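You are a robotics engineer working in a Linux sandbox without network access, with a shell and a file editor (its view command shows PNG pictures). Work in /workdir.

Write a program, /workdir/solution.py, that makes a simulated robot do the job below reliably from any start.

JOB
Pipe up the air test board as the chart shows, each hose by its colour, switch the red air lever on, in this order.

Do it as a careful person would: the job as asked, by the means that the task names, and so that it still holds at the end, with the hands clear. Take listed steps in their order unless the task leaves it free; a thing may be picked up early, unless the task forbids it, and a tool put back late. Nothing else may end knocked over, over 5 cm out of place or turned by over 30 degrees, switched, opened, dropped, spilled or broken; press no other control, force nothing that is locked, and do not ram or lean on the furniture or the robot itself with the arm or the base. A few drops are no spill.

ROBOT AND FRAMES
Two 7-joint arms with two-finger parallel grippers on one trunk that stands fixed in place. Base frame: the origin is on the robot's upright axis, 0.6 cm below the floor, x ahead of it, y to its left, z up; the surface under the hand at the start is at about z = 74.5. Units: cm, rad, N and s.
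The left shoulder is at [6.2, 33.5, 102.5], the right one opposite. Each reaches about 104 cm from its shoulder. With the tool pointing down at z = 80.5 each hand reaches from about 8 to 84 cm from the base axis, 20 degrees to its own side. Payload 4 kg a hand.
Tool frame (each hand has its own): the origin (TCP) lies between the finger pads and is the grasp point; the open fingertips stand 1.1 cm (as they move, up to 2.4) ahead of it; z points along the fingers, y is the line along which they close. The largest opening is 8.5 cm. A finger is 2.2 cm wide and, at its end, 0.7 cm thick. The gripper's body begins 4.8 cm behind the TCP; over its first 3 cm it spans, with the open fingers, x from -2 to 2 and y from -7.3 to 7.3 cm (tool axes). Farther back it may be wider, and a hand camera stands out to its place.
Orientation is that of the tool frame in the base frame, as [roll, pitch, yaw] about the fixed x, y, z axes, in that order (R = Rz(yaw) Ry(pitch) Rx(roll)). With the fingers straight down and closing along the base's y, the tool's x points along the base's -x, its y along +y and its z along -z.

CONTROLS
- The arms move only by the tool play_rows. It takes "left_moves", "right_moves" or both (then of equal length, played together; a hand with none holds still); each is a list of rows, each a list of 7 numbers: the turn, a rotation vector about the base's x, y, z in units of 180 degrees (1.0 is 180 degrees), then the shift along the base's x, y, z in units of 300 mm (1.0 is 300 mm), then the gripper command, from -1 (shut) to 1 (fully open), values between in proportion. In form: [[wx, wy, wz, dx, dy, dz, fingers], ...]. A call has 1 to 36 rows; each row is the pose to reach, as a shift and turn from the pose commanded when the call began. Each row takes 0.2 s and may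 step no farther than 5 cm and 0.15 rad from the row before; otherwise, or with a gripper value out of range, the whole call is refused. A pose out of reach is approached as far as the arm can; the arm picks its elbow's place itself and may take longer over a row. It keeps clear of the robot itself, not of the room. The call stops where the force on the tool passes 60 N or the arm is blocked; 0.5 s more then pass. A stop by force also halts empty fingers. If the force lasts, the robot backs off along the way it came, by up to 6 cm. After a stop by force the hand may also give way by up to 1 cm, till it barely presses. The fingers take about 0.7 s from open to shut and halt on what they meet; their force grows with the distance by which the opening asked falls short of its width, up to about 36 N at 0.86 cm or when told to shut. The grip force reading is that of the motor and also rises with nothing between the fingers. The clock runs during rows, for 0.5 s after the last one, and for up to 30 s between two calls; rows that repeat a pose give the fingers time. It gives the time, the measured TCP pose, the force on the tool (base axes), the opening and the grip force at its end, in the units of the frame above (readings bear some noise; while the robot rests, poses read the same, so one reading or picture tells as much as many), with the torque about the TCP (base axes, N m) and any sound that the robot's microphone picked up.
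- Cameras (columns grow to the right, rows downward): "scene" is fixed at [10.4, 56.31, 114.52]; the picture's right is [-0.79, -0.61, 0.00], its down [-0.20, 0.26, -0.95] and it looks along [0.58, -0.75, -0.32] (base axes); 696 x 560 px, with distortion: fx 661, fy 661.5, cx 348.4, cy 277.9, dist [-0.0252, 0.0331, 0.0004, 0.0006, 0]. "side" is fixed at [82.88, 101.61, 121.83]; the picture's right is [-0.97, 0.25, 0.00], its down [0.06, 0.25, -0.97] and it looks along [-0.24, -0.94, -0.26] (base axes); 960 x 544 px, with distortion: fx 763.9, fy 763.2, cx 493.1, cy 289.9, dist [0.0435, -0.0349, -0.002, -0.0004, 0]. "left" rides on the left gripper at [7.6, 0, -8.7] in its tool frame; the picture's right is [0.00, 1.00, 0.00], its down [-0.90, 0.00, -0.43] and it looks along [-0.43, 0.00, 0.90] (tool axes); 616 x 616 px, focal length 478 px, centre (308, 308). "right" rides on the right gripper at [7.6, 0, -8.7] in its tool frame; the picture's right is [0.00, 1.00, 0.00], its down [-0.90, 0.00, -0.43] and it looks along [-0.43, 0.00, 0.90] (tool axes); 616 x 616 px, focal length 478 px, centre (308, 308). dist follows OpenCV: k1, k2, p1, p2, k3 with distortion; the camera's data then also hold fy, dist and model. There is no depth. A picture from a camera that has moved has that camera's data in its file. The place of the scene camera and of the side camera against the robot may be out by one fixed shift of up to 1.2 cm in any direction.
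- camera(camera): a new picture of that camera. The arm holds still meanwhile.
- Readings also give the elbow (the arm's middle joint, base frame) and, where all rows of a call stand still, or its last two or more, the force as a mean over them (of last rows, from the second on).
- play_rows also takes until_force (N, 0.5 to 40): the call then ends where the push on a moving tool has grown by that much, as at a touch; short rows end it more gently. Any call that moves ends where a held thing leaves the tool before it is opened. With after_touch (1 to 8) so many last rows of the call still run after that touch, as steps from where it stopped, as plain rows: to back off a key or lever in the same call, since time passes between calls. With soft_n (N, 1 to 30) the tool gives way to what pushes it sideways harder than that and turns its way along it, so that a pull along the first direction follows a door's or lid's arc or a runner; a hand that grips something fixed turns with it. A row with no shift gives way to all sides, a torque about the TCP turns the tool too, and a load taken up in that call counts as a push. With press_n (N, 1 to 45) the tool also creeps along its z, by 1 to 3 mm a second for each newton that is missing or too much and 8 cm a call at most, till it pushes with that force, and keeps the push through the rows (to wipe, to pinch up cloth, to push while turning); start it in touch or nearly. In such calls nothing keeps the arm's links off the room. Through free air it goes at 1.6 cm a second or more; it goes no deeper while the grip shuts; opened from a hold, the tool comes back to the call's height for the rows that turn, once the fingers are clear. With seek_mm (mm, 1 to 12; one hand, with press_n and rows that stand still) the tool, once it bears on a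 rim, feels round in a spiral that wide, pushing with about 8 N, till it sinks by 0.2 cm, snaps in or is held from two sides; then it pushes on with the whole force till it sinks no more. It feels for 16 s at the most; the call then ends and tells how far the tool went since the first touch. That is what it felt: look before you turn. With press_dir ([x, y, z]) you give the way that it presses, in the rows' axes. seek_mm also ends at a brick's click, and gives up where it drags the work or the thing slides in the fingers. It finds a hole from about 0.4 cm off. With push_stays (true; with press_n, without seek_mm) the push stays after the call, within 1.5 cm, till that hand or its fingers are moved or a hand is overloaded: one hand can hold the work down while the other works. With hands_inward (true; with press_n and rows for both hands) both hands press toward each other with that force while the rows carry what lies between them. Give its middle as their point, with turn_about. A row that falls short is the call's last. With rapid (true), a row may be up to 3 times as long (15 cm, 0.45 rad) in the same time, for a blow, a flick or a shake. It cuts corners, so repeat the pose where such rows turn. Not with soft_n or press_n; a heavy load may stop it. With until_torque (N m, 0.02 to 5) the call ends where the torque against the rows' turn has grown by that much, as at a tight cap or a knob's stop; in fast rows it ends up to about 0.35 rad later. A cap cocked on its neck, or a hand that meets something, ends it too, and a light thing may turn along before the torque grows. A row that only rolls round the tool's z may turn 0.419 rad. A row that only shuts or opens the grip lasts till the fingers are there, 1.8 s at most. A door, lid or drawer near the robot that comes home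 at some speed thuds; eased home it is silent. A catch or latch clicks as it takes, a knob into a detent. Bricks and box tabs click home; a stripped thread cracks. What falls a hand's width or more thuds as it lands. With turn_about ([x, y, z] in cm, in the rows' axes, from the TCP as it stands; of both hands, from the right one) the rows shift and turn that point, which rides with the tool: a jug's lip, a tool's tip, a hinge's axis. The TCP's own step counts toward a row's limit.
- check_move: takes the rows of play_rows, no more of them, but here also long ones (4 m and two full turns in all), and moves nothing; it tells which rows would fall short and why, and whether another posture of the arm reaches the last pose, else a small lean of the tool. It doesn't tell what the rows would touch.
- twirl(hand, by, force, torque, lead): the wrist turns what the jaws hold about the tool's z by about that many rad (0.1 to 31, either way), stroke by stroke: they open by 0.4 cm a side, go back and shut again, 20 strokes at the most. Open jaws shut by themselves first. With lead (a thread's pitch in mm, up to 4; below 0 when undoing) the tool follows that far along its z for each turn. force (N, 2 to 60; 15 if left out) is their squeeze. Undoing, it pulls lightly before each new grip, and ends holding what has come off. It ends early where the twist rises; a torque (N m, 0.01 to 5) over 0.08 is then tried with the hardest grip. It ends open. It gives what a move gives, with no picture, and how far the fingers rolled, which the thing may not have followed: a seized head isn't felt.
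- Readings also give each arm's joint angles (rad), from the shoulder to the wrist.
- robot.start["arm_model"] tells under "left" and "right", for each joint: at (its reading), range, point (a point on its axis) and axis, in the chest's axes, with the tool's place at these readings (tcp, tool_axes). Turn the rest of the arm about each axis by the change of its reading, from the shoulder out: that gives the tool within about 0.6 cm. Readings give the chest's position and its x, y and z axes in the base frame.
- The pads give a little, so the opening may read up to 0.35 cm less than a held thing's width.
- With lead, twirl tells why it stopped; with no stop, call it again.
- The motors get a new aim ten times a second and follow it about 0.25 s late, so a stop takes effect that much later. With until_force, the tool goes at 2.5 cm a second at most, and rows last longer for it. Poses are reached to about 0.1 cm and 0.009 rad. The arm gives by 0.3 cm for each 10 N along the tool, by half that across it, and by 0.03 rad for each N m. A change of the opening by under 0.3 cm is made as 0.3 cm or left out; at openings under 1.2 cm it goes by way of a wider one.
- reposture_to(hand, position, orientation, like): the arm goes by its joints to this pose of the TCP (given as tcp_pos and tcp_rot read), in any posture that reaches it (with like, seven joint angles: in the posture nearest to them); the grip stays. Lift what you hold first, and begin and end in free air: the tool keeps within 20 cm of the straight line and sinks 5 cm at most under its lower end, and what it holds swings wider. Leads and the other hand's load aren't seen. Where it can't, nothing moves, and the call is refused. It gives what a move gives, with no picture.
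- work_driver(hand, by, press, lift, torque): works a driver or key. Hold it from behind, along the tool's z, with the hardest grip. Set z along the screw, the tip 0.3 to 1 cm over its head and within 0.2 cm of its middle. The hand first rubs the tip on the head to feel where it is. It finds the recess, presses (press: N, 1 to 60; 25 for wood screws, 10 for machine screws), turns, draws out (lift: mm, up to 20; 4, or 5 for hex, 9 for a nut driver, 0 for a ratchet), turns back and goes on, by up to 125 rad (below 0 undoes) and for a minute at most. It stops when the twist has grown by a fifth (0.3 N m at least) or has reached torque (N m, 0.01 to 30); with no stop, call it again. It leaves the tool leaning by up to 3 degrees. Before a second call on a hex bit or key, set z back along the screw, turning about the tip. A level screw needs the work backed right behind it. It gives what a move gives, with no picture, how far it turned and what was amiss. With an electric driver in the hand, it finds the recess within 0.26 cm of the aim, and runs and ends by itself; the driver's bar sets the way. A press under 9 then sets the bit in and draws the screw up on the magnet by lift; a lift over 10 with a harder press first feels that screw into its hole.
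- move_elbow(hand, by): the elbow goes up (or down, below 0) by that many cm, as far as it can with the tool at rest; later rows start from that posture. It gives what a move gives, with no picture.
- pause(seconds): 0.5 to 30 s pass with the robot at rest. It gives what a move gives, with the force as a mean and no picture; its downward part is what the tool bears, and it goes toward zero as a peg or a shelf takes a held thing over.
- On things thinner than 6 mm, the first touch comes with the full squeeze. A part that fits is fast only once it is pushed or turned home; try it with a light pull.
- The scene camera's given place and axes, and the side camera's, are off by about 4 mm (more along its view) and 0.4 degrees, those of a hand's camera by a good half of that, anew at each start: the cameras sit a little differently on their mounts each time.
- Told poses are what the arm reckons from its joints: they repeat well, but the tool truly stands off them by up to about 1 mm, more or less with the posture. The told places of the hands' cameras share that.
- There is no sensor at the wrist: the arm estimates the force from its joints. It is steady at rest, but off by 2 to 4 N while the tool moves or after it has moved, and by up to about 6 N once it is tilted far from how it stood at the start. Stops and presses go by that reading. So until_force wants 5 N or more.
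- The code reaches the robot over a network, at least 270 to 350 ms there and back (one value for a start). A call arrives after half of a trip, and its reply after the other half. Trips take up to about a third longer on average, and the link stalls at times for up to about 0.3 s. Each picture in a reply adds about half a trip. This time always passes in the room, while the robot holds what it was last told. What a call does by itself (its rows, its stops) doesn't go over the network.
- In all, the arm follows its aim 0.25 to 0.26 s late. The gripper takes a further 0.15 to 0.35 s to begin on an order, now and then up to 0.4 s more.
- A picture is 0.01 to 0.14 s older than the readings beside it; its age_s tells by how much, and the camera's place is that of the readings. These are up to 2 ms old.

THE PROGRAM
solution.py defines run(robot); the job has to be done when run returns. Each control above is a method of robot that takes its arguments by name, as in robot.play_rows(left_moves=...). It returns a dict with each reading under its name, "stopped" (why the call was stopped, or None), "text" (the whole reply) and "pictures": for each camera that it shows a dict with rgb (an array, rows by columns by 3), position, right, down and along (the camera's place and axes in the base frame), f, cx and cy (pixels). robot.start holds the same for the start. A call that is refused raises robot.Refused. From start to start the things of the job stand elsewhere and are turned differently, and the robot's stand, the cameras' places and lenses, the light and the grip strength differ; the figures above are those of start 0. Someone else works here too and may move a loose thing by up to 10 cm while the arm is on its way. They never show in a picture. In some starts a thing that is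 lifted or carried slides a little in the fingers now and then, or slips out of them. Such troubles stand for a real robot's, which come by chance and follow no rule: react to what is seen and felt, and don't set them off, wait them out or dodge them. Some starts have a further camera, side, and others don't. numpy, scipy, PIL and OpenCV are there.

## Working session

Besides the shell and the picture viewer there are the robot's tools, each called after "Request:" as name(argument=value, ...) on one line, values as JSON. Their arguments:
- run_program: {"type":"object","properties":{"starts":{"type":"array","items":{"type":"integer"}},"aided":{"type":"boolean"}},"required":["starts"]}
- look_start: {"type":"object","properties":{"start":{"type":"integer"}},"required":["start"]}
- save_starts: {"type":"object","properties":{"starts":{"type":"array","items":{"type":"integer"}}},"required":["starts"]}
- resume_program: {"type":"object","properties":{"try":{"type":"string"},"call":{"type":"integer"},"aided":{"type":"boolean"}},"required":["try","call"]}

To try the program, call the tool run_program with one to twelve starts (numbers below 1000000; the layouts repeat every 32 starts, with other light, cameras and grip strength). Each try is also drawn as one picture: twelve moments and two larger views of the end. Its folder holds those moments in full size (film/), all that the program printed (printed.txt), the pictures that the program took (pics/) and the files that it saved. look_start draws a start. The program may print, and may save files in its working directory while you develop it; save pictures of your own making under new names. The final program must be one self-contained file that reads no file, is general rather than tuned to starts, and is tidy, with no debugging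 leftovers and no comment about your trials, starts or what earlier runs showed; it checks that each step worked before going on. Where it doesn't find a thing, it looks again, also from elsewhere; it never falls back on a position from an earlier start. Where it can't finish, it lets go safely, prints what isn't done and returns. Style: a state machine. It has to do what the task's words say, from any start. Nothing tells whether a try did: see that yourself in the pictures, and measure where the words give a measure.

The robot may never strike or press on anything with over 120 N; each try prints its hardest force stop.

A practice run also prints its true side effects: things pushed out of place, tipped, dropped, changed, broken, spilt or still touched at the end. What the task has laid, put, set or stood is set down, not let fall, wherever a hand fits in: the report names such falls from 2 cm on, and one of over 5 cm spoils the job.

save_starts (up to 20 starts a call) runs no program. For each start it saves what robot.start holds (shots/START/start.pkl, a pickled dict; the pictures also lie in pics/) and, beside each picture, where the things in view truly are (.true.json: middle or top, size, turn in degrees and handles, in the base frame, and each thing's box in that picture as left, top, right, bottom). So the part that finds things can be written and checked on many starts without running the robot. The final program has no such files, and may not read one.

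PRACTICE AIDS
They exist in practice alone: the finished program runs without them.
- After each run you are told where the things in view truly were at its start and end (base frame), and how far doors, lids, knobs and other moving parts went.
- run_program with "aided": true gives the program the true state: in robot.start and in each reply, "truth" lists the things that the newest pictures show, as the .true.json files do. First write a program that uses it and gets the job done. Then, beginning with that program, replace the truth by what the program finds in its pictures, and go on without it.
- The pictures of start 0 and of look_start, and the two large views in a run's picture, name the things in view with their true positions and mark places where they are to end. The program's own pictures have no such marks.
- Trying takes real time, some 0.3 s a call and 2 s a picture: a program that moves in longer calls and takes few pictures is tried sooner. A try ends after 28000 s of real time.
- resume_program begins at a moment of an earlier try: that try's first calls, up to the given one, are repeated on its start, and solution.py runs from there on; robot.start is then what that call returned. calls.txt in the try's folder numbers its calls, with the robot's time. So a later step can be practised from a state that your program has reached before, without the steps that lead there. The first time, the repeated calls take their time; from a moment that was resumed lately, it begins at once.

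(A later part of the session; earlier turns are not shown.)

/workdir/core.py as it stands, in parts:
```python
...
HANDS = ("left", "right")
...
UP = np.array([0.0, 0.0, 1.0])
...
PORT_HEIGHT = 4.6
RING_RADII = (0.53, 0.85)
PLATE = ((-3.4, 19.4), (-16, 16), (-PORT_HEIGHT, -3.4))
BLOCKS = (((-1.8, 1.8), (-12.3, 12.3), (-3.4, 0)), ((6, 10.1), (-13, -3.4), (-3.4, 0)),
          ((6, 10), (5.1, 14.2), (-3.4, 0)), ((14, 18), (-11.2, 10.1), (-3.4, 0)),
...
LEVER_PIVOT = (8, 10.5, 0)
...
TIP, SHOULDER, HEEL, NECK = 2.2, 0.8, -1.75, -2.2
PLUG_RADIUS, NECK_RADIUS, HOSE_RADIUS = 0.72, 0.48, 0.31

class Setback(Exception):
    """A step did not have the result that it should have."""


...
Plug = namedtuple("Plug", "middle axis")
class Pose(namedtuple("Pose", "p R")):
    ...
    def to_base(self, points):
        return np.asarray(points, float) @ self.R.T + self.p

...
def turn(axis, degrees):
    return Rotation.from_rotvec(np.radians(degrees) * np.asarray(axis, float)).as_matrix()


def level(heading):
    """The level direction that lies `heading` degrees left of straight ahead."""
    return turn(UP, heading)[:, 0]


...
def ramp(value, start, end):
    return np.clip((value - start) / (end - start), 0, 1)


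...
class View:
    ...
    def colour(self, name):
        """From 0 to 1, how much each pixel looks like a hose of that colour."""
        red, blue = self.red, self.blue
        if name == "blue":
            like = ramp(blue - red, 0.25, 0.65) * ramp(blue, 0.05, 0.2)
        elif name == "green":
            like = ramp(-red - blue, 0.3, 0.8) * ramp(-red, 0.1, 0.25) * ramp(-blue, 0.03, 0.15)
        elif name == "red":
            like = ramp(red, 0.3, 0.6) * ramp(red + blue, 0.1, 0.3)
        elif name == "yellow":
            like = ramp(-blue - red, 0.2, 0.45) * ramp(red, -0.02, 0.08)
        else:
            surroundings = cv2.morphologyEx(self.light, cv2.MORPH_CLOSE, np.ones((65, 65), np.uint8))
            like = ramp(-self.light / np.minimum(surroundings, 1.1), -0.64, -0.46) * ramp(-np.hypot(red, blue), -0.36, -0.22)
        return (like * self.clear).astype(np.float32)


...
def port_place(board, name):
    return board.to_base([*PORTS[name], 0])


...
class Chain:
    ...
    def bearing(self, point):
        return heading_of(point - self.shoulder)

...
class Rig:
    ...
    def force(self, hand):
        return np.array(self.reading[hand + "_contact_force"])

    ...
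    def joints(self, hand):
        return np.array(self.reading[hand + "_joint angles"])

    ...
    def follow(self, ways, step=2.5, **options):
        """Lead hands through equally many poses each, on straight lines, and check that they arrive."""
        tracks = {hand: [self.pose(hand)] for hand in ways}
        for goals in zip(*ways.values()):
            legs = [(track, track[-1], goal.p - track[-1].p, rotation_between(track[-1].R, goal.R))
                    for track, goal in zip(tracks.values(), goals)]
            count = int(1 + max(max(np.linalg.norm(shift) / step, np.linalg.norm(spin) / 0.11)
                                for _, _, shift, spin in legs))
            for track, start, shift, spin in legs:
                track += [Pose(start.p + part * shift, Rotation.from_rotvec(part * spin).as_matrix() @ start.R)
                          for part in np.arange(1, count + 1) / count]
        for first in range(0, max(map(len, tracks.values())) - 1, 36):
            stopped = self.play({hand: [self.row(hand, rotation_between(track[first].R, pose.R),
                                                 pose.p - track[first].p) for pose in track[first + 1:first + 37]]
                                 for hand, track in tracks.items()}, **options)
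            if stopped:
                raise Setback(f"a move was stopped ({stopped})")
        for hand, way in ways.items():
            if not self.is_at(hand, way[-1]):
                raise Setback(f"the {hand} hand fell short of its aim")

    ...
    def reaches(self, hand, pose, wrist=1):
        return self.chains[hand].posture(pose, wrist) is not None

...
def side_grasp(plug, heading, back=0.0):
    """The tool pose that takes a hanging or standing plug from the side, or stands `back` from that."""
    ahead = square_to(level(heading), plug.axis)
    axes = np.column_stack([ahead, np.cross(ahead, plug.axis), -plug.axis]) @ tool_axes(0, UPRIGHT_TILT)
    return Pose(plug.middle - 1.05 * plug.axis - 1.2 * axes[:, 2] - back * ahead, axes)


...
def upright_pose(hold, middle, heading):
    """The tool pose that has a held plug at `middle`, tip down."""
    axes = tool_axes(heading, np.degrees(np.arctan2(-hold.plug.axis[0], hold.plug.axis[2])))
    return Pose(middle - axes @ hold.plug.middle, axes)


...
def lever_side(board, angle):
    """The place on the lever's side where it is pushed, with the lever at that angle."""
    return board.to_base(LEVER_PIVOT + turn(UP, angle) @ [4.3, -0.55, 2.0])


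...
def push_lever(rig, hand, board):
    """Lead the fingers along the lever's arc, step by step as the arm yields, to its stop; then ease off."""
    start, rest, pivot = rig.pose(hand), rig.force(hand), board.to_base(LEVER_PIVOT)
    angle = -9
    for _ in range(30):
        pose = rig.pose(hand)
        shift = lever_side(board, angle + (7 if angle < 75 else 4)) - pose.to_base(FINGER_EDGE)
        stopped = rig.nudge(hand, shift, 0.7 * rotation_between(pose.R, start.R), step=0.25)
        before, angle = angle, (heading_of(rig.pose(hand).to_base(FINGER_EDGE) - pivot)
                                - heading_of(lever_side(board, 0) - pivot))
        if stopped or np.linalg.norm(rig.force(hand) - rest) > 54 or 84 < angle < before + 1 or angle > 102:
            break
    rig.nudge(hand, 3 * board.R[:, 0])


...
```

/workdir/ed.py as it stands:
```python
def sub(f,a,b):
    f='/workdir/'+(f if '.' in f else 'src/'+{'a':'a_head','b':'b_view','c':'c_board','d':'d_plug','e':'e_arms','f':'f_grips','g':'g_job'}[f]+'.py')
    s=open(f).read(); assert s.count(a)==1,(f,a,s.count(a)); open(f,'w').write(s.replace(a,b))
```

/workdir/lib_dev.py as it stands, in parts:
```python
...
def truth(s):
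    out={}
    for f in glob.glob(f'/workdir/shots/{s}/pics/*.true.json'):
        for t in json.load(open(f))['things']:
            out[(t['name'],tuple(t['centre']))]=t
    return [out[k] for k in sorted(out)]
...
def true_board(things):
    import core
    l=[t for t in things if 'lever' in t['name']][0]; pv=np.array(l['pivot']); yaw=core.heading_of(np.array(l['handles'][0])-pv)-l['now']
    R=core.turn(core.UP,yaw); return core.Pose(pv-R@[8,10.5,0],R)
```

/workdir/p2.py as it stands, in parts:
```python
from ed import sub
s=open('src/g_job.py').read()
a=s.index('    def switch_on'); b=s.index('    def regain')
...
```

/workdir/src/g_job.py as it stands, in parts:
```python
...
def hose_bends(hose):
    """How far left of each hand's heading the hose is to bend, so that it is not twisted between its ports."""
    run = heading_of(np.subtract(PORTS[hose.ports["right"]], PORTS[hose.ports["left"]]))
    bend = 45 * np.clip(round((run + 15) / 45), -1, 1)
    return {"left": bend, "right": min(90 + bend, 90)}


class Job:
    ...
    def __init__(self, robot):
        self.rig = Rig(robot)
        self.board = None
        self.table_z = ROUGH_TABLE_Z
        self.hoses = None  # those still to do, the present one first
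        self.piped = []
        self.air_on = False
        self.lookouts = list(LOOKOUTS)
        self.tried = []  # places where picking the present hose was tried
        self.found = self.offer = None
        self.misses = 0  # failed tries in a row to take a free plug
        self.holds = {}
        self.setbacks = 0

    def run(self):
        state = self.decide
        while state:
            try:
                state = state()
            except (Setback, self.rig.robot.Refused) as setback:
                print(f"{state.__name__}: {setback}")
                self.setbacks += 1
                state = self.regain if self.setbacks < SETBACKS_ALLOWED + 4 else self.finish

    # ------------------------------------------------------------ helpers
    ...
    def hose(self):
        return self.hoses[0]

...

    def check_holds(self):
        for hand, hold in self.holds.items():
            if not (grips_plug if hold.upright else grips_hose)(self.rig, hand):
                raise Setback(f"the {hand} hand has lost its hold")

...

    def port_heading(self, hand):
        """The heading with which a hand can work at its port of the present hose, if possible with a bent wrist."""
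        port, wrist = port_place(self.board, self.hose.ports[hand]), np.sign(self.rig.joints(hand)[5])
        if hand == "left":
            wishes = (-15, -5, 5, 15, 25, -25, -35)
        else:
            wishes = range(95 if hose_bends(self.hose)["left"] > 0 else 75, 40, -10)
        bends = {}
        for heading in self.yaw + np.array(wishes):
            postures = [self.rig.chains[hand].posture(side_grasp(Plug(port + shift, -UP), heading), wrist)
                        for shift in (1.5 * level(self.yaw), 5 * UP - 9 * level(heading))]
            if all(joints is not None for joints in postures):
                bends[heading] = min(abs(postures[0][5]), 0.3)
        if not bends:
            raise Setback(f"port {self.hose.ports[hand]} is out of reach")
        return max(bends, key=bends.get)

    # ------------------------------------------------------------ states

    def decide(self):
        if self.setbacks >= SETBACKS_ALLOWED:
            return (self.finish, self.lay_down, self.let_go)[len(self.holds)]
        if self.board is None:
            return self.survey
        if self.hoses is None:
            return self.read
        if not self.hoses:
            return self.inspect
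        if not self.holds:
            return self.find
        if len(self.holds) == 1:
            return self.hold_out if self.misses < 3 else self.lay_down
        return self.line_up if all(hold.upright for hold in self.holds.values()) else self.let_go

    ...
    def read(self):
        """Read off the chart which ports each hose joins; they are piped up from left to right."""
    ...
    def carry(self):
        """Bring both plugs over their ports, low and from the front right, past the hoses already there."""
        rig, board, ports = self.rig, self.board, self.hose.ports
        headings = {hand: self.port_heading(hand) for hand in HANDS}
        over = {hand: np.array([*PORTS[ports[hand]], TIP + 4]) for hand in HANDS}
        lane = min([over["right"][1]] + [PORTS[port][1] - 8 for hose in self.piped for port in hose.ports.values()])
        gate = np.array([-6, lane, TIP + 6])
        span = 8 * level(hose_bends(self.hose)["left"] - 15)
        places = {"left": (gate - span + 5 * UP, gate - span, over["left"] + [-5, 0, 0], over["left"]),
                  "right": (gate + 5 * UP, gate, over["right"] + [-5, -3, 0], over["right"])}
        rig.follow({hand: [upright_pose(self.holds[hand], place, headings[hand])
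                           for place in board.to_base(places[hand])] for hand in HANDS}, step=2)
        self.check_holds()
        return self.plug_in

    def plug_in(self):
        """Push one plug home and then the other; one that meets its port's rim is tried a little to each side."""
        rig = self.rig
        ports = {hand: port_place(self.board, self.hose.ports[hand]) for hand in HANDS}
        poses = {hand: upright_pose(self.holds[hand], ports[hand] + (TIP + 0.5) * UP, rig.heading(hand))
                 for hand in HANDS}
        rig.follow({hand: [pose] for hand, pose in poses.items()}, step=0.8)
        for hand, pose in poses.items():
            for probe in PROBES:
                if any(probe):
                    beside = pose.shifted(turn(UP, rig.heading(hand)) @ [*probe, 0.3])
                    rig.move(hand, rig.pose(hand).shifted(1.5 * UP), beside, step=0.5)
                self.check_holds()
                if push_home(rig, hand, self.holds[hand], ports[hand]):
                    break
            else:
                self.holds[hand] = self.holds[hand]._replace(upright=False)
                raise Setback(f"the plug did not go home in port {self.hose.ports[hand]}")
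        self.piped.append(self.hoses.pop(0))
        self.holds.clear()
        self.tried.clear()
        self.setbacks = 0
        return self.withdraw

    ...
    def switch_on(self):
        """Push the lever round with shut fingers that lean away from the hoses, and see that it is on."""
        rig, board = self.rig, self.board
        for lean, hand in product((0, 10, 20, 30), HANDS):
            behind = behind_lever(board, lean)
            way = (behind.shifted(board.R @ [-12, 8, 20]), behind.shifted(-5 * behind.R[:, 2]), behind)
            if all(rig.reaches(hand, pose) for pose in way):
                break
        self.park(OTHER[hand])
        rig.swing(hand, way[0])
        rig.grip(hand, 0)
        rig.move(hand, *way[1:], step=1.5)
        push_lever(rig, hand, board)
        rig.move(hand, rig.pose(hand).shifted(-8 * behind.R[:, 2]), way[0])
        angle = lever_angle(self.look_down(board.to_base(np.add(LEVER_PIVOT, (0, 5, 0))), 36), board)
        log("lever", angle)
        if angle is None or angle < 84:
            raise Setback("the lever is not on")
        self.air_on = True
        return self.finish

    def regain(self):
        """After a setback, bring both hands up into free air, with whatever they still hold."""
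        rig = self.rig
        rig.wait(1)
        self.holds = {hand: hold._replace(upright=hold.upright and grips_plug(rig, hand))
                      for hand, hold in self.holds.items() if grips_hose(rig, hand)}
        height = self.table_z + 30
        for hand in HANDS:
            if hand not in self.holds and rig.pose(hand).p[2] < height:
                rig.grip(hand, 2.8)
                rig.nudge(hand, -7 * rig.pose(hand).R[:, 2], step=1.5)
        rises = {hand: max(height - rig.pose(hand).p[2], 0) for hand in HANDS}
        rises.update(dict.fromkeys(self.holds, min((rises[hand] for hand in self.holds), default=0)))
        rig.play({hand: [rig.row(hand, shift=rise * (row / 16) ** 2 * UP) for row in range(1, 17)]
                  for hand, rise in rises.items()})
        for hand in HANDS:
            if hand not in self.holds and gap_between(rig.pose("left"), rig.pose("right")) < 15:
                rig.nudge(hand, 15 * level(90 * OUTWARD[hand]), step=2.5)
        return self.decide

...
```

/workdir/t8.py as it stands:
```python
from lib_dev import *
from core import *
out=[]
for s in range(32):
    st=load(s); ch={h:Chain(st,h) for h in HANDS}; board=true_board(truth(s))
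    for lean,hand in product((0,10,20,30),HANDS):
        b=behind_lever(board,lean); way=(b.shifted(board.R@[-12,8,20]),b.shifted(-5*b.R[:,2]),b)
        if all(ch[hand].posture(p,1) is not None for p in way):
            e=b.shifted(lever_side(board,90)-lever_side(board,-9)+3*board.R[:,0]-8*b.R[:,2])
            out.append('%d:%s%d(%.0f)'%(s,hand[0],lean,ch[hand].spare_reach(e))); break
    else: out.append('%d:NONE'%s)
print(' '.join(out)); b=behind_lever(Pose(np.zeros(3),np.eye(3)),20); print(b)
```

```bash
cd /workdir; cat > p5.py <<'E'
from ed import sub
sub('f','''    """The place on the lever's side where it is pushed, with the lever at that angle."""
    return board.to_base(LEVER_PIVOT + turn(UP, angle) @ [4.3, -0.55, 2.0])''',
'''    """Where the lever is pushed at that angle: near its end, and right at it once the fingers lie flat on it."""
    return board.to_base(LEVER_PIVOT + turn(UP, angle) @ [4.35 + 0.7 * ramp(angle, 45, 70), -0.55, 2.0])''')
sub('f','''    for _ in range(30):
        pose = rig.pose(hand)''','''    for _ in range(40):
        pose = rig.pose(hand)''')
sub('f','''        if stopped or np.linalg.norm(rig.force(hand) - rest) > 54 or 84 < angle < before + 1 or angle > 102:
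''','''        at_stop = angle > 78 and (stopped or angle < before + 0.3)
        if at_stop or angle > 100 or np.linalg.norm(rig.force(hand) - rest) > 50:
''')
sub('a','''    """A step did not have the result that it should have."""
''','''    """A step did not have the result that it should have; `hand` is the one at fault, if known."""

    def __init__(self, what, hand=None):
        super().__init__(what)
        self.hand = hand
''')
sub('a','''PLATE = ((-3.4, 19.4), (-16, 16), (-PORT_HEIGHT, -3.4))
''','')
sub('a','PLUG_RADIUS, NECK_RADIUS, HOSE_RADIUS = 0.72, 0.48, 0.31','PLUG_RADIUS, NECK_RADIUS = 0.72, 0.48')
sub('e','''raise Setback(f"the {hand} hand fell short of its aim")''','''raise Setback(f"the {hand} hand fell short of its aim", hand)''')
sub('g','''                self.setbacks += 1
''','''                self.setbacks += 1
                self.doubted = getattr(setback, "hand", None) or HANDS[self.setbacks % 2]
''')
sub('g','''        self.holds = {}
        self.setbacks = 0
''','''        self.holds = {}
        self.doubted = None  # the hand whose hold may have caused the last setback
        self.setbacks = 0
''')
sub('g','''                self.holds[hand] = self.holds[hand]._replace(upright=False)
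                raise Setback(f"the plug did not go home in port {self.hose.ports[hand]}")''',
'''                raise Setback(f"the plug did not go home in port {self.hose.ports[hand]}", hand)''')
sub('g','''        height = self.table_z + 30
''','''        if self.holds_both_upright():
            self.holds[self.doubted] = self.holds[self.doubted]._replace(upright=False)
        height = self.table_z + 30
''')
sub('g','''    def check_holds(self):''','''    def holds_both_upright(self):
        return sum(hold.upright for hold in self.holds.values()) == 2

    def check_holds(self):''')
sub('g','''self.line_up if all(hold.upright for hold in self.holds.values()) else''','''self.line_up if self.holds_both_upright() else''')
s=open('src/g_job.py').read()
a=s.index('    def port_heading'); b=s.index('    # ------------------------------------------------------------ states')
s=s[:a]+'''    def port_heading(self, hand):
        """The heading with which a hand can work at its port of the present hose, with its wrist well bent."""
        chain, wrist = self.rig.chains[hand], np.sign(self.rig.joints(hand)[5])
        port = port_place(self.board, self.hose.ports[hand])
        if hand == "left":
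            best = np.clip(chain.bearing(port) + 45 - self.yaw, -15, 15) if wrist > 0 else -15
            wishes = [best + more for more in (0, 10, 20, 30, 40, -10, -20) if best + more <= 25]
        else:
            wishes = range(95 if hose_bends(self.hose)["left"] > 0 else 75, 40, -10)
        for heading in self.yaw + np.array(wishes):
            if all(self.rig.reaches(hand, side_grasp(Plug(port + shift, -UP), heading), wrist)
                   for shift in (1.5 * level(self.yaw), 5 * UP - 9 * level(heading))):
                return heading
        raise Setback(f"port {self.hose.ports[hand]} is out of reach", hand)

'''+s[b:]
open('src/g_job.py','w').write(s)
sub('g','''        headings = {hand: self.port_heading(hand) for hand in HANDS}
        over''','''        headings = {hand: np.full(4, self.port_heading(hand)) for hand in HANDS}
        over''')
sub('g','''        rig.follow({hand: [upright_pose(self.holds[hand], place, headings[hand])
                           for place in board.to_base(places[hand])] for hand in HANDS}, step=2)''',
'''        clear_of_right_arm = rig.chains["left"].bearing(board.to_base(gate - span)) + 40
        headings["left"][:2] = min(headings["left"][0], clear_of_right_arm)
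        rig.follow({hand: [upright_pose(self.holds[hand], place, heading)
                           for place, heading in zip(board.to_base(places[hand]), headings[hand])]
                    for hand in HANDS}, step=2)''')
sub('g','angle < 84:','angle < 83:')
sub('b','''            like = ramp(-self.light / np.minimum(surroundings, 1.1), -0.64, -0.46) * ramp(-np.hypot(red, blue), -0.36, -0.22)
''','''            dark = ramp(-self.light / np.minimum(surroundings, 1.1), -0.64, -0.46)
            like = dark * ramp(-np.hypot(red, blue), -0.36, -0.22)
''')
E
python3 p5.py && sh build.sh e5.py && python3 t8.py | head -1; python3 - <<'E'
import sys; sys.path.insert(0,'/workdir')
from lib_dev import *
print([(s,true_board(truth(s)).p[:2].round().tolist()) for s in range(32)])
E
```

```text
0:l0(6) 1:l0(11) 2:l0(7) 3:l0(9) 4:r10(3) 5:l0(5) 6:l0(9) 7:l0(9) 8:l0(8) 9:l0(7) 10:l0(8) 11:l0(12) 12:l0(8) 13:l0(4) 14:l10(6) 15:l0(11) 16:l0(10) 17:l0(12) 18:l10(5) 19:l0(13) 20:l0(5) 21:l0(7) 22:l10(11) 23:l10(7) 24:l0(7) 25:l0(8) 26:l0(6) 27:l0(11) 28:l0(9) 29:l0(5) 30:l10(5) 31:l0(7)
[(0, [54.0, -18.0]), (1, [51.0, -13.0]), (2, [63.0, -5.0]), (3, [54.0, -1.0]), (4, [58.0, -31.0]), (5, [57.0, -8.0]), (6, [53.0, -14.0]), (7, [53.0, -6.0]), (8, [55.0, -0.0]), (9, [62.0, -6.0]), (10, [56.0, -10.0]), (11, [60.0, 6.0]), (12, [54.0, -9.0]), (13, [56.0, -12.0]), (14, [61.0, 0.0]), (15, [56.0, 3.0]), (16, [56.0, 5.0]), (17, [53.0, -4.0]), (18, [59.0, -9.0]), (19, [52.0, -3.0]), (20, [56.0, -16.0]), (21, [56.0, -12.0]), (22, [62.0, -11.0]), (23, [57.0, -14.0]), (24, [59.0, 2.0]), (25, [63.0, -4.0]), (26, [61.0, -4.0]), (27, [53.0, -12.0]), (28, [54.0, -7.0]), (29, [58.0, -5.0]), (30, [63.0, 4.0]), (31, [60.0, -6.0])]
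```

Request:
run_program(starts=[1,19,20,4,0,5,22,23,24,25,26,27], aided=true)

```text
start 1: the program ran to its end; ended at 1178 s after 524 calls; force stops 0; side effects: none; picture: runs/018_start1/film.png
truly, at the start (base frame, cm): yellow hose middle [61.9, 8.0, 75.1]; yellow hose plug middle [53.2, 11.5, 75.3], turned -94.0 degrees; yellow hose plug middle [52.7, 5.9, 75.3], turned -94.0 degrees; blue hose middle [52.6, 13.8, 75.1]; blue hose plug middle [45.5, 16.7, 75.3], turned -117.0 degrees; blue hose plug middle [43.0, 11.7, 75.3], turned -116.0 degrees; green hose middle [69.8, 33.9, 75.1]; green hose plug middle [60.5, 32.7, 75.3], turned -65.0 degrees; green hose plug middle [62.9, 27.6, 75.3], turned -66.0 degrees; red hose middle [47.3, -29.0, 76.0]; red hose plug middle [40.6, -23.6, 75.3], turned -73.0 degrees; red hose plug middle [42.3, -28.9, 75.3], turned -72.0 degrees; black hose middle [69.4, -46.5, 75.1]; black hose plug middle [61.2, -42.0, 75.3], turned -102.0 degrees; black hose plug middle [60.0, -47.5, 75.3], turned -102.0 degrees; red air lever middle [61.2, -2.9, 80.7], turned to 0.0 degrees (shut 0.0, open 90.0)
truly, at the end (base frame, cm): yellow hose middle [55.8, -10.5, 88.8]; yellow hose plug middle [59.4, -6.5, 80.1], turned -159.0 degrees; yellow hose plug middle [51.3, -13.3, 80.0], turned -120.0 degrees; blue hose middle [60.5, -6.9, 87.7]; blue hose plug middle [67.3, -8.9, 80.0], turned -173.0 degrees; blue hose plug middle [51.4, -4.5, 80.0], turned -154.0 degrees; green hose middle [54.8, -14.7, 88.5]; green hose plug middle [59.2, -20.1, 80.0], turned 128.0 degrees; green hose plug middle [51.4, -8.9, 80.0], turned 137.0 degrees; red hose middle [59.4, -21.9, 84.3]; red hose plug middle [51.3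, -17.7, 80.1], turned -31.0 degrees; red hose plug middle [67.1, -22.9, 80.1], turned -138.0 degrees; black hose middle [55.1, -23.2, 89.1]; black hose plug middle [51.2, -22.1, 80.0], turned 1.0 degrees; black hose plug middle [59.1, -24.6, 80.2], turned 0.0 degrees; red air lever middle [59.4, -1.1, 80.7], turned to 90.0 degrees (shut 0.0, open 90.0)
truly, parts that move: red air lever turns from 0 (shut) to 90 (open) degrees: 0 at the start, 0 to 90 on the way, 90 at the end
All hoses are piped up and the air is on.
piped 5 air True

start 19: the program ran to its end; ended at 978 s after 444 calls; force stops 1, the hardest at 69 N; side effects: ab green hose b is still touched; picture: runs/018_start19/film.png
truly, at the start (base frame, cm): yellow hose middle [48.0, 12.5, 74.5]; yellow hose plug middle [42.7, 12.8, 74.0], turned -110.0 degrees; yellow hose plug middle [40.8, 7.5, 74.0], turned -110.0 degrees; blue hose middle [56.3, 30.6, 73.8]; blue hose plug middle [47.1, 28.7, 74.0], turned -61.0 degrees; blue hose plug middle [49.9, 23.8, 74.0], turned -61.0 degrees; green hose middle [55.5, 46.6, 73.8]; green hose plug middle [46.8, 43.1, 74.0], turned -51.0 degrees; green hose plug middle [50.3, 38.8, 74.0], turned -51.0 degrees; red hose middle [53.8, -17.7, 74.7]; red hose plug middle [44.2, -16.7, 74.0], turned -70.0 degrees; red hose plug middle [46.1, -22.0, 74.0], turned -70.0 degrees; black hose middle [54.3, -37.7, 73.8]; black hose plug middle [47.6, -31.1, 74.0], turned -117.0 degrees; black hose plug middle [45.0, -36.1, 74.0], turned -117.0 degrees; red air lever middle [62.3, 7.8, 79.4], turned to 0.0 degrees (shut 0.0, open 90.0)
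truly, at the end (base frame, cm): yellow hose middle [54.9, 0.3, 86.9]; yellow hose plug middle [52.7, -2.8, 78.8], turned 72.0 degrees; yellow hose plug middle [60.5, 4.0, 78.8], turned 11.0 degrees; blue hose middle [60.5, 3.6, 86.9]; blue hose plug middle [68.6, 1.9, 78.7], turned -175.0 degrees; blue hose plug middle [52.6, 5.9, 78.7], turned -146.0 degrees; green hose middle [34.6, -5.3, 97.0]; green hose plug middle [36.4, -1.9, 85.4], turned 44.0 degrees; green hose plug middle [43.1, -0.1, 99.0], turned -8.0 degrees; red hose middle [53.8, -17.7, 74.7]; red hose plug middle [44.2, -16.7, 74.0], turned -70.0 degrees; red hose plug middle [46.1, -22.0, 74.0], turned -70.0 degrees; black hose middle [54.3, -37.7, 73.8]; black hose plug middle [47.6, -31.1, 74.0], turned -117.0 degrees; black hose plug middle [45.0, -36.1, 74.0], turned -117.0 degrees; red air lever middle [62.3, 7.8, 79.4], turned to 0.0 degrees (shut 0.0, open 90.0)
truly, parts that move: red air lever turns from 0 (shut) to 90 (open) degrees: 0 at the start, 0 to 0 on the way, 0 at the end
#28 yellow pick: a move was stopped (stopped in row 4 (left hand): the held thing left the tool; the commanded pose is now the measured one)
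#157 yellow plug_in: the right hand has lost its hold
#385 green carry: the right hand has lost its hold
#408 green hold_out: the free plug does not show
#425 green hold_out: the free plug does not show
#442 green the free plug does not show STOP
piped 2 air False

start 20: the program ran to its end; ended at 1163 s after 519 calls; force stops 0; side effects: none; picture: runs/018_start20/film.png
truly, at the start (base frame, cm): yellow hose middle [73.4, 7.3, 73.8]; yellow hose plug middle [65.6, 10.5, 74.1], turned -86.0 degrees; yellow hose plug middle [66.0, 4.9, 74.1], turned -87.0 degrees; blue hose middle [54.1, 9.3, 73.8]; blue hose plug middle [47.4, 15.9, 74.1], turned -118.0 degrees; blue hose plug middle [44.8, 11.0, 74.1], turned -118.0 degrees; green hose middle [72.4, 33.0, 73.8]; green hose plug middle [63.0, 33.4, 74.1], turned -76.0 degrees; green hose plug middle [64.4, 28.0, 74.1], turned -76.0 degrees; red hose middle [54.5, -33.4, 73.8]; red hose plug middle [44.9, -31.2, 74.1], turned -68.0 degrees; red hose plug middle [47.0, -36.4, 74.1], turned -68.0 degrees; black hose middle [57.5, -47.8, 73.8]; black hose plug middle [48.5, -45.3, 74.1], turned -89.0 degrees; black hose plug middle [48.7, -50.9, 74.1], turned -89.0 degrees; red air lever middle [66.1, -5.8, 79.5], turned to 0.0 degrees (shut 0.0, open 90.0)
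truly, at the end (base frame, cm): yellow hose middle [59.6, -13.5, 86.6]; yellow hose plug middle [64.2, -9.4, 78.8], turned -166.0 degrees; yellow hose plug middle [55.8, -15.8, 78.8], turned -125.0 degrees; blue hose middle [64.0, -9.9, 87.0]; blue hose plug middle [72.0, -12.1, 78.8], turned 177.0 degrees; blue hose plug middle [56.3, -7.0, 78.8], turned -171.0 degrees; green hose middle [59.5, -17.3, 87.3]; green hose plug middle [63.5, -23.0, 78.8], turned 128.0 degrees; green hose plug middle [56.1, -11.4, 78.8], turned 136.0 degrees; red hose middle [64.4, -23.4, 86.4]; red hose plug middle [55.6, -20.2, 78.8], turned 4.0 degrees; red hose plug middle [71.3, -26.1, 78.8], turned -4.0 degrees; black hose middle [59.4, -25.7, 87.7]; black hose plug middle [55.4, -24.6, 78.8], turned 1.0 degrees; black hose plug middle [63.2, -27.4, 78.8], turned -4.0 degrees; red air lever middle [64.4, -4.0, 79.5], turned to 90.0 degrees (shut 0.0, open 90.0)
truly, parts that move: red air lever turns from 0 (shut) to 90 (open) degrees: 0 at the start, 0 to 90 on the way, 90 at the end
All hoses are piped up and the air is on.
piped 5 air True

start 4: the program ran to its end; ended at 1100 s after 489 calls; force stops 0; side effects: ab red hose b is still touched; picture: runs/018_start4/film.png
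truly, at the start (base frame, cm): yellow hose middle [54.9, -17.9, 74.7]; yellow hose plug middle [48.6, -14.5, 74.1], turned -126.0 degrees; yellow hose plug middle [45.3, -19.1, 74.1], turned -125.0 degrees; blue hose middle [84.7, 0.1, 73.9]; blue hose plug middle [75.2, -0.3, 74.1], turned -71.0 degrees; blue hose plug middle [77.4, -5.5, 74.1], turned -71.0 degrees; green hose middle [82.3, 8.6, 73.9]; green hose plug middle [73.3, 11.0, 74.1], turned -88.0 degrees; green hose plug middle [73.3, 5.4, 74.1], turned -87.0 degrees; red hose middle [59.9, -54.7, 73.9]; red hose plug middle [52.4, -49.0, 74.1], turned -110.0 degrees; red hose plug middle [50.5, -54.3, 74.1], turned -110.0 degrees; black hose middle [67.3, -62.5, 73.9]; black hose plug middle [58.5, -59.3, 74.1], turned -94.0 degrees; black hose plug middle [58.1, -64.8, 74.1], turned -94.0 degrees; red air lever middle [69.5, -22.4, 79.5], turned to 0.0 degrees (shut 0.0, open 90.0)
truly, at the end (base frame, cm): yellow hose middle [60.7, -29.9, 86.8]; yellow hose plug middle [57.8, -30.7, 78.8], turned 60.0 degrees; yellow hose plug middle [67.0, -25.6, 78.8], turned 16.0 degrees; blue hose middle [67.3, -25.3, 87.0]; blue hose plug middle [59.6, -22.1, 78.8], turned -25.0 degrees; blue hose plug middle [74.4, -29.5, 78.8], turned -21.0 degrees; green hose middle [61.0, -32.7, 87.3]; green hose plug middle [64.2, -38.9, 78.8], turned 94.0 degrees; green hose plug middle [58.7, -26.4, 78.8], turned 139.0 degrees; red hose middle [49.2, -21.4, 99.7]; red hose plug middle [46.6, -19.0, 89.0], turned -120.0 degrees; red hose plug middle [39.2, -21.1, 99.5], turned -98.0 degrees; black hose middle [67.3, -62.5, 73.9]; black hose plug middle [58.5, -59.3, 74.1], turned -94.0 degrees; black hose plug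 middle [58.1, -64.8, 74.1], turned -94.0 degrees; red air lever middle [69.5, -22.4, 79.5], turned to 0.0 degrees (shut 0.0, open 90.0)
truly, parts that move: red air lever turns from 0 (shut) to 90 (open) degrees: 0 at the start, 0 to 0 on the way, 0 at the end
#89 yellow line_up: the right hand has lost its hold
#409 red line_up: the right hand has lost its hold
#440 red carry: the right hand has lost its hold
#447 red let_go: a pose is out of the right hand's reach
#474 red carry: a move was stopped (stopped in row 19 (left hand): the held thing left the tool; the commanded pose is now the measured one)
#487 red a move was stopped (stopped in row 8 (right hand): the arm was blocked (hand on the other arm); the commanded pose is now the measured one) STOP
piped 3 air False

start 0: the program ran to its end; ended at 1146 s after 518 calls; force stops 0; side effects: none; picture: runs/018_start0/film.png
truly, at the start (base frame, cm): yellow hose middle [66.0, 4.0, 75.0]; yellow hose plug middle [57.0, 6.8, 75.2], turned -90.0 degrees; yellow hose plug middle [57.0, 1.2, 75.2], turned -90.0 degrees; blue hose middle [53.2, 11.3, 75.2]; blue hose plug middle [44.6, 14.2, 75.2], turned -96.0 degrees; blue hose plug middle [44.0, 8.7, 75.2], turned -96.0 degrees; green hose middle [61.4, 13.7, 75.0]; green hose plug middle [53.5, 18.6, 75.2], turned -105.0 degrees; green hose plug middle [52.0, 13.2, 75.2], turned -105.0 degrees; red hose middle [70.4, -40.5, 75.0]; red hose plug middle [61.0, -39.8, 75.2], turned -77.0 degrees; red hose plug middle [62.3, -45.3, 75.2], turned -77.0 degrees; black hose middle [61.9, -56.1, 75.0]; black hose plug middle [55.0, -49.7, 75.2], turned -116.0 degrees; black hose plug middle [52.6, -54.7, 75.2], turned -116.0 degrees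; red air lever middle [63.8, -8.2, 80.6], turned to 0.0 degrees (shut 0.0, open 90.0)
truly, at the end (base frame, cm): yellow hose middle [58.0, -15.6, 88.7]; yellow hose plug middle [61.8, -11.8, 80.0], turned -163.0 degrees; yellow hose plug middle [53.3, -18.0, 80.0], turned -126.0 degrees; blue hose middle [62.1, -12.1, 88.1]; blue hose plug middle [69.6, -14.6, 80.0], turned -179.0 degrees; blue hose plug middle [54.0, -9.2, 80.0], turned -170.0 degrees; green hose middle [56.7, -19.6, 88.5]; green hose plug middle [60.8, -25.3, 80.0], turned 125.0 degrees; green hose plug middle [53.6, -13.6, 80.0], turned 133.0 degrees; red hose middle [60.8, -25.2, 88.1]; red hose plug middle [53.0, -22.4, 80.0], turned 0.0 degrees; red hose plug middle [68.6, -28.6, 80.0], turned -4.0 degrees; black hose middle [56.7, -28.1, 88.9]; black hose plug middle [52.7, -26.7, 80.0], turned -1.0 degrees; black hose plug middle [60.5, -29.7, 80.0], turned -45.0 degrees; red air lever middle [62.2, -6.3, 80.6], turned to 90.0 degrees (shut 0.0, open 90.0)
truly, parts that move: red air lever turns from 0 (shut) to 90 (open) degrees: 0 at the start, 0 to 90 on the way, 90 at the end
All hoses are piped up and the air is on.
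piped 5 air True

start 5: the program ran to its end; ended at 1222 s after 555 calls; force stops 0; side effects: none; picture: runs/018_start5/film.png
truly, at the start (base frame, cm): yellow hose middle [78.6, 13.5, 77.1]; yellow hose plug middle [70.4, 15.9, 74.8], turned -91.0 degrees; yellow hose plug middle [70.3, 10.3, 74.8], turned -91.0 degrees; blue hose middle [65.2, 18.1, 74.6]; blue hose plug middle [57.6, 21.1, 74.8], turned -110.0 degrees; blue hose plug middle [55.6, 15.9, 74.8], turned -110.0 degrees; green hose middle [54.3, 28.1, 74.6]; green hose plug middle [49.0, 35.8, 74.8], turned -129.0 degrees; green hose plug middle [45.5, 31.5, 74.8], turned -129.0 degrees; red hose middle [51.0, -24.8, 74.6]; red hose plug middle [45.2, -16.8, 74.8], turned -109.0 degrees; red hose plug middle [43.5, -22.1, 74.8], turned -108.0 degrees; black hose middle [56.8, -46.1, 74.6]; black hose plug middle [50.1, -39.5, 74.8], turned -118.0 degrees; black hose plug middle [47.5, -44.5, 74.8], turned -118.0 degrees; red air lever middle [67.6, 1.9, 80.2], turned to 0.0 degrees (shut 0.0, open 90.0)
truly, at the end (base frame, cm): yellow hose middle [61.5, -1.9, 86.1]; yellow hose plug middle [65.4, -1.7, 79.6], turned -155.0 degrees; yellow hose plug middle [56.8, -7.7, 79.6], turned -127.0 degrees; blue hose middle [65.8, -0.8, 87.5]; blue hose plug middle [73.1, -4.7, 79.6], turned -179.0 degrees; blue hose plug middle [57.6, 1.1, 79.6], turned -162.0 degrees; green hose middle [60.2, -9.4, 88.1]; green hose plug middle [64.1, -15.2, 79.6], turned 129.0 degrees; green hose plug middle [57.2, -3.3, 79.6], turned 150.0 degrees; red hose middle [65.0, -15.6, 87.2]; red hose plug middle [56.4, -12.0, 79.6], turned 0.0 degrees; red hose plug middle [71.8, -18.6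, 79.6], turned -10.0 degrees; black hose middle [59.9, -17.7, 88.5]; black hose plug middle [56.0, -16.4, 79.6], turned 6.0 degrees; black hose plug middle [63.7, -19.6, 79.6], turned -6.0 degrees; red air lever middle [65.9, 3.8, 80.2], turned to 90.0 degrees (shut 0.0, open 90.0)
truly, parts that move: red air lever turns from 0 (shut) to 90 (open) degrees: 0 at the start, 0 to 90 on the way, 90 at the end
#233 green let_go: the right hand has lost its hold
All hoses are piped up and the air is on.
piped 5 air True

start 22: the program ran to its end; ended at 1196 s after 545 calls; force stops 0; side effects: none; picture: runs/018_start22/film.png
truly, at the start (base frame, cm): yellow hose middle [59.0, 9.1, 75.2]; yellow hose plug middle [49.9, 10.2, 75.5], turned -78.0 degrees; yellow hose plug middle [50.5, 4.6, 75.5], turned -78.0 degrees; blue hose middle [60.2, 24.3, 75.2]; blue hose plug middle [50.9, 23.0, 75.5], turned -65.0 degrees; blue hose plug middle [53.2, 18.0, 75.5], turned -65.0 degrees; green hose middle [62.5, 35.7, 75.2]; green hose plug middle [53.2, 34.3, 75.5], turned -64.0 degrees; green hose plug middle [55.6, 29.3, 75.5], turned -64.0 degrees; red hose middle [62.9, -29.4, 75.2]; red hose plug middle [53.1, -29.7, 75.5], turned -62.0 degrees; red hose plug middle [55.7, -34.6, 75.5], turned -62.0 degrees; black hose middle [69.7, -42.9, 75.2]; black hose plug middle [60.3, -42.3, 75.5], turned -77.0 degrees; black hose plug middle [61.6, -47.8, 75.5], turned -77.0 degrees; red air lever middle [70.4, 0.7, 80.9], turned to 0.0 degrees (shut 0.0, open 90.0)
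truly, at the end (base frame, cm): yellow hose middle [66.0, -7.6, 89.0]; yellow hose plug middle [69.1, -3.2, 80.2], turned -153.0 degrees; yellow hose plug middle [61.9, -10.9, 80.2], turned -120.0 degrees; blue hose middle [69.0, -3.6, 88.4]; blue hose plug middle [77.3, -4.5, 80.2], turned -173.0 degrees; blue hose plug middle [60.9, -2.1, 80.2], turned -164.0 degrees; green hose middle [65.5, -11.9, 88.7]; green hose plug middle [70.6, -16.7, 80.2], turned 134.0 degrees; green hose plug middle [61.4, -6.5, 80.2], turned 161.0 degrees; red hose middle [71.1, -16.9, 88.2]; red hose plug middle [62.4, -15.2, 80.2], turned 8.0 degrees; red hose plug middle [78.9, -18.4, 80.2], turned -4.0 degrees; black hose middle [67.1, -20.1, 89.1]; black hose plug middle [62.9, -19.6, 80.2], turned 21.0 degrees; black hose plug middle [71.2, -21.1, 80.2], turned 12.0 degrees; red air lever middle [68.4, 2.3, 80.9], turned to 90.0 degrees (shut 0.0, open 90.0)
truly, parts that move: red air lever turns from 0 (shut) to 90 (open) degrees: 0 at the start, 0 to 90 on the way, 90 at the end
All hoses are piped up and the air is on.
piped 5 air True

start 23: the program ran to its end; ended at 1311 s after 610 calls; force stops 0; side effects: none; picture: runs/018_start23/film.png
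truly, at the start (base frame, cm): yellow hose middle [56.6, -3.5, 79.4]; yellow hose plug middle [50.3, -0.3, 75.2], turned -94.0 degrees; yellow hose plug middle [49.9, -5.9, 75.2], turned -94.0 degrees; blue hose middle [78.1, 16.8, 74.9]; blue hose plug middle [69.8, 21.2, 75.2], turned -101.0 degrees; blue hose plug middle [68.8, 15.7, 75.2], turned -101.0 degrees; green hose middle [57.8, 25.0, 74.9]; green hose plug middle [50.4, 30.8, 75.2], turned -111.0 degrees; green hose plug middle [48.4, 25.6, 75.2], turned -111.0 degrees; red hose middle [55.9, -34.4, 74.9]; red hose plug middle [47.0, -30.8, 75.2], turned -96.0 degrees; red hose plug middle [46.9, -36.3, 75.2], turned -97.0 degrees; black hose middle [64.5, -57.3, 74.9]; black hose plug middle [60.4, -48.9, 75.2], turned -137.0 degrees; black hose plug middle [56.3, -52.7, 75.2], turned -137.0 degrees; red air lever middle [68.2, -5.0, 80.5], turned to 0.0 degrees (shut 0.0, open 90.0)
truly, at the end (base frame, cm): yellow hose middle [61.0, -7.1, 82.4]; yellow hose plug middle [65.8, -8.4, 79.9], turned -123.0 degrees; yellow hose plug middle [56.8, -13.7, 79.9], turned -141.0 degrees; blue hose middle [65.9, -8.6, 88.1]; blue hose plug middle [58.3, -5.1, 79.9], turned 2.0 degrees; blue hose plug middle [73.3, -12.0, 79.9], turned -39.0 degrees; green hose middle [60.2, -15.7, 88.4]; green hose plug middle [63.5, -21.8, 79.9], turned 118.0 degrees; green hose plug middle [57.5, -9.4, 79.9], turned 128.0 degrees; red hose middle [63.5, -21.7, 88.0]; red hose plug middle [56.0, -18.1, 79.9], turned 6.0 degrees; red hose plug middle [70.9, -25.8, 79.9], turned -10.0 degrees; black hose middle [59.1, -24.0, 88.8]; black hose plug middle [55.3, -22.4, 79.9], turned 3.0 degrees; black hose plug middle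 [62.8, -26.1, 79.9], turned -7.0 degrees; red air lever middle [66.8, -3.0, 80.5], turned to 90.0 degrees (shut 0.0, open 90.0)
truly, parts that move: red air lever turns from 0 (shut) to 90 (open) degrees: 0 at the start, 0 to 90 on the way, 90 at the end
#147 blue pick: the hose is not where it was seen
#355 red withdraw: the left hand fell short of its aim
All hoses are piped up and the air is on.
piped 5 air True

start 24: the program ran to its end; ended at 1189 s after 540 calls; force stops 0; side effects: none; picture: runs/018_start24/film.png
truly, at the start (base frame, cm): yellow hose middle [56.6, 22.0, 73.5]; yellow hose plug middle [47.7, 20.0, 73.8], turned -64.0 degrees; yellow hose plug middle [50.1, 14.9, 73.8], turned -64.0 degrees; blue hose middle [71.3, 32.2, 73.5]; blue hose plug middle [63.9, 38.0, 73.8], turned -111.0 degrees; blue hose plug middle [62.0, 32.8, 73.8], turned -111.0 degrees; green hose middle [68.8, 51.8, 73.5]; green hose plug middle [59.4, 51.3, 73.8], turned -70.0 degrees; green hose plug middle [61.3, 46.0, 73.8], turned -70.0 degrees; red hose middle [76.2, -17.8, 73.5]; red hose plug middle [66.8, -17.2, 73.8], turned -76.0 degrees; red hose plug middle [68.1, -22.7, 73.8], turned -76.0 degrees; black hose middle [66.1, -24.6, 73.6]; black hose plug middle [56.7, -22.7, 73.8], turned -55.0 degrees; black hose plug middle [59.9, -27.3, 73.8], turned -54.0 degrees; red air lever middle [68.7, 12.8, 79.1], turned to 0.0 degrees (shut 0.0, open 90.0)
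truly, at the end (base frame, cm): yellow hose middle [63.9, 5.5, 87.2]; yellow hose plug middle [67.0, 9.1, 78.5], turned -152.0 degrees; yellow hose plug middle [59.3, 2.0, 78.5], turned -110.0 degrees; blue hose middle [66.9, 8.4, 86.6]; blue hose plug middle [75.1, 7.0, 78.5], turned -176.0 degrees; blue hose plug middle [59.0, 10.8, 78.5], turned -148.0 degrees; green hose middle [63.0, 0.8, 87.0]; green hose plug middle [67.5, -4.5, 78.5], turned 129.0 degrees; green hose plug middle [59.1, 6.4, 78.5], turned 149.0 degrees; red hose middle [67.5, -5.2, 86.6]; red hose plug middle [75.5, -7.0, 78.5], turned -170.0 degrees; red hose plug middle [59.4, -2.4, 78.5], turned -131.0 degrees; black hose middle [66.7, -9.5, 85.7]; black hose plug middle [59.6, -6.8, 78.5], turned 1.0 degrees; black hose plug middle [67.6, -8.9, 78.5], turned -7.0 degrees; red air lever middle [66.8, 14.5, 79.1], turned to 90.0 degrees (shut 0.0, open 90.0)
truly, parts that move: red air lever turns from 0 (shut) to 90 (open) degrees: 0 at the start, 0 to 90 on the way, 90 at the end
All hoses are piped up and the air is on.
piped 5 air True

start 25: the program ran to its end; ended at 1234 s after 539 calls; force stops 0; side effects: none; picture: runs/018_start25/film.png
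truly, at the start (base frame, cm): yellow hose middle [77.7, 21.8, 73.4]; yellow hose plug middle [69.1, 23.6, 73.7], turned -83.0 degrees; yellow hose plug middle [69.8, 18.0, 73.7], turned -83.0 degrees; blue hose middle [60.2, 29.4, 73.4]; blue hose plug middle [50.8, 27.3, 73.7], turned -61.0 degrees; blue hose plug middle [54.1, 22.4, 73.7], turned -60.0 degrees; green hose middle [59.5, 32.7, 74.0]; green hose plug middle [54.4, 40.1, 73.7], turned -128.0 degrees; green hose plug middle [52.2, 38.1, 73.7], turned -142.0 degrees; red hose middle [67.7, -25.6, 73.4]; red hose plug middle [58.4, -24.3, 73.7], turned -80.0 degrees; red hose plug middle [59.3, -29.8, 73.7], turned -80.0 degrees; black hose middle [83.2, -38.1, 73.4]; black hose plug middle [74.3, -35.1, 73.7], turned -91.0 degrees; black hose plug middle [74.1, -40.7, 73.7], turned -91.0 degrees; red air lever middle [70.1, 7.9, 79.1], turned to 0.0 degrees (shut 0.0, open 90.0)
truly, at the end (base frame, cm): yellow hose middle [66.4, -1.1, 86.7]; yellow hose plug middle [69.1, 3.9, 78.4], turned -163.0 degrees; yellow hose plug middle [62.5, -4.2, 78.4], turned -115.0 degrees; blue hose middle [69.1, 3.4, 86.6]; blue hose plug middle [77.4, 3.2, 78.4], turned -179.0 degrees; blue hose plug middle [60.9, 4.4, 78.4], turned -161.0 degrees; green hose middle [66.3, -4.8, 86.9]; green hose plug middle [71.7, -9.4, 78.4], turned 140.0 degrees; green hose plug middle [61.7, 0.1, 78.4], turned 168.0 degrees; red hose middle [71.7, -9.3, 86.5]; red hose plug middle [63.4, -8.6, 78.4], turned 15.0 degrees; red hose plug middle [80.1, -10.5, 78.4], turned 5.0 degrees; black hose middle [68.6, -12.8, 87.3]; black hose plug middle [64.3, -12.9, 78.4], turned -11.0 degrees; black hose plug middle [72.5, -13.7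, 78.4], turned 2.0 degrees; red air lever middle [68.0, 9.3, 79.1], turned to 90.0 degrees (shut 0.0, open 90.0)
truly, parts that move: red air lever turns from 0 (shut) to 90 (open) degrees: 0 at the start, 0 to 90 on the way, 90 at the end
All hoses are piped up and the air is on.
piped 5 air True

start 26: the program ran to its end; ended at 1207 s after 536 calls; force stops 0; side effects: none; picture: runs/018_start26/film.png
truly, at the start (base frame, cm): yellow hose middle [73.4, 18.7, 74.7]; yellow hose plug middle [64.8, 22.5, 74.9], turned -97.0 degrees; yellow hose plug middle [64.2, 17.0, 74.9], turned -97.0 degrees; blue hose middle [64.1, 26.8, 74.7]; blue hose plug middle [54.9, 28.7, 74.9], turned -84.0 degrees; blue hose plug middle [55.4, 23.1, 74.9], turned -84.0 degrees; green hose middle [71.2, 37.1, 74.7]; green hose plug middle [62.0, 38.6, 74.9], turned -82.0 degrees; green hose plug middle [62.7, 33.0, 74.9], turned -82.0 degrees; red hose middle [59.6, -22.3, 74.7]; red hose plug middle [53.2, -15.0, 74.9], turned -99.0 degrees; red hose plug middle [52.3, -20.5, 74.9], turned -99.0 degrees; black hose middle [79.5, -31.5, 74.7]; black hose plug middle [70.2, -30.4, 74.9], turned -80.0 degrees; black hose plug middle [71.1, -35.9, 74.9], turned -80.0 degrees; red air lever middle [69.7, 7.2, 80.3], turned to 0.0 degrees (shut 0.0, open 90.0)
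truly, at the end (base frame, cm): yellow hose middle [65.1, -1.0, 88.4]; yellow hose plug middle [68.3, 3.3, 79.6], turned -154.0 degrees; yellow hose plug middle [61.1, -4.3, 79.6], turned -114.0 degrees; blue hose middle [68.2, 2.9, 87.8]; blue hose plug middle [76.5, 1.9, 79.6], turned -172.0 degrees; blue hose plug middle [60.1, 4.4, 79.6], turned -164.0 degrees; green hose middle [64.7, -5.3, 88.2]; green hose plug middle [69.8, -10.2, 79.6], turned 135.0 degrees; green hose plug middle [60.6, 0.1, 79.6], turned 167.0 degrees; red hose middle [70.8, -10.5, 87.1]; red hose plug middle [61.6, -8.7, 79.6], turned 12.0 degrees; red hose plug middle [78.0, -12.0, 79.6], turned 5.0 degrees; black hose middle [66.2, -13.5, 88.6]; black hose plug middle [62.1, -13.1, 79.6], turned 11.0 degrees; black hose plug middle [70.3, -14.6, 79.6], turned 11.0 degrees; red air lever middle [67.7, 8.8, 80.3], turned to 90.0 degrees (shut 0.0, open 90.0)
truly, parts that move: red air lever turns from 0 (shut) to 90 (open) degrees: 0 at the start, 0 to 90 on the way, 90 at the end
All hoses are piped up and the air is on.
piped 5 air True

start 27: the program ran to its end; ended at 1200 s after 528 calls; force stops 0; side effects: none; picture: runs/018_start27/film.png
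truly, at the start (base frame, cm): yellow hose middle [48.2, 2.2, 77.2]; yellow hose plug middle [40.1, 5.6, 75.2], turned -94.0 degrees; yellow hose plug middle [39.7, 0.0, 75.2], turned -94.0 degrees; blue hose middle [57.5, 15.4, 75.0]; blue hose plug middle [49.8, 20.9, 75.3], turned -108.0 degrees; blue hose plug middle [48.1, 15.5, 75.2], turned -109.0 degrees; green hose middle [47.8, 21.0, 74.9]; green hose plug middle [38.5, 19.8, 75.2], turned -65.0 degrees; green hose plug middle [40.9, 14.7, 75.2], turned -66.0 degrees; red hose middle [47.8, -26.7, 75.5]; red hose plug middle [39.1, -24.8, 75.2], turned -50.0 degrees; red hose plug middle [42.7, -29.1, 75.2], turned -49.0 degrees; black hose middle [48.7, -47.1, 74.9]; black hose plug middle [42.9, -39.7, 75.2], turned -125.0 degrees; black hose plug middle [39.7, -44.3, 75.2], turned -125.0 degrees; red air lever middle [62.6, -0.6, 80.6], turned to 0.0 degrees (shut 0.0, open 90.0)
truly, at the end (base frame, cm): yellow hose middle [56.9, -6.9, 88.5]; yellow hose plug middle [61.0, -4.4, 79.9], turned -145.0 degrees; yellow hose plug middle [53.3, -11.5, 79.9], turned -125.0 degrees; blue hose middle [61.0, -4.3, 88.1]; blue hose plug middle [69.1, -6.3, 79.9], turned -174.0 degrees; blue hose plug middle [52.9, -2.7, 79.9], turned -169.0 degrees; green hose middle [56.2, -13.0, 88.3]; green hose plug middle [61.6, -17.9, 79.9], turned 131.0 degrees; green hose plug middle [53.1, -7.1, 79.9], turned 140.0 degrees; red hose middle [62.2, -19.9, 86.4]; red hose plug middle [53.6, -15.9, 79.9], turned -17.0 degrees; red hose plug middle [69.8, -20.3, 79.9], turned -3.0 degrees; black hose middle [57.9, -21.1, 88.8]; black hose plug middle [53.7, -20.3, 79.9], turned 4.0 degrees; black hose plug middle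 [61.9, -22.3, 79.9], turned 6.0 degrees; red air lever middle [60.7, 1.1, 80.6], turned to 90.0 degrees (shut 0.0, open 90.0)
truly, parts that move: red air lever turns from 0 (shut) to 90 (open) degrees: 0 at the start, 0 to 90 on the way, 90 at the end
All hoses are piped up and the air is on.
piped 5 air True
```

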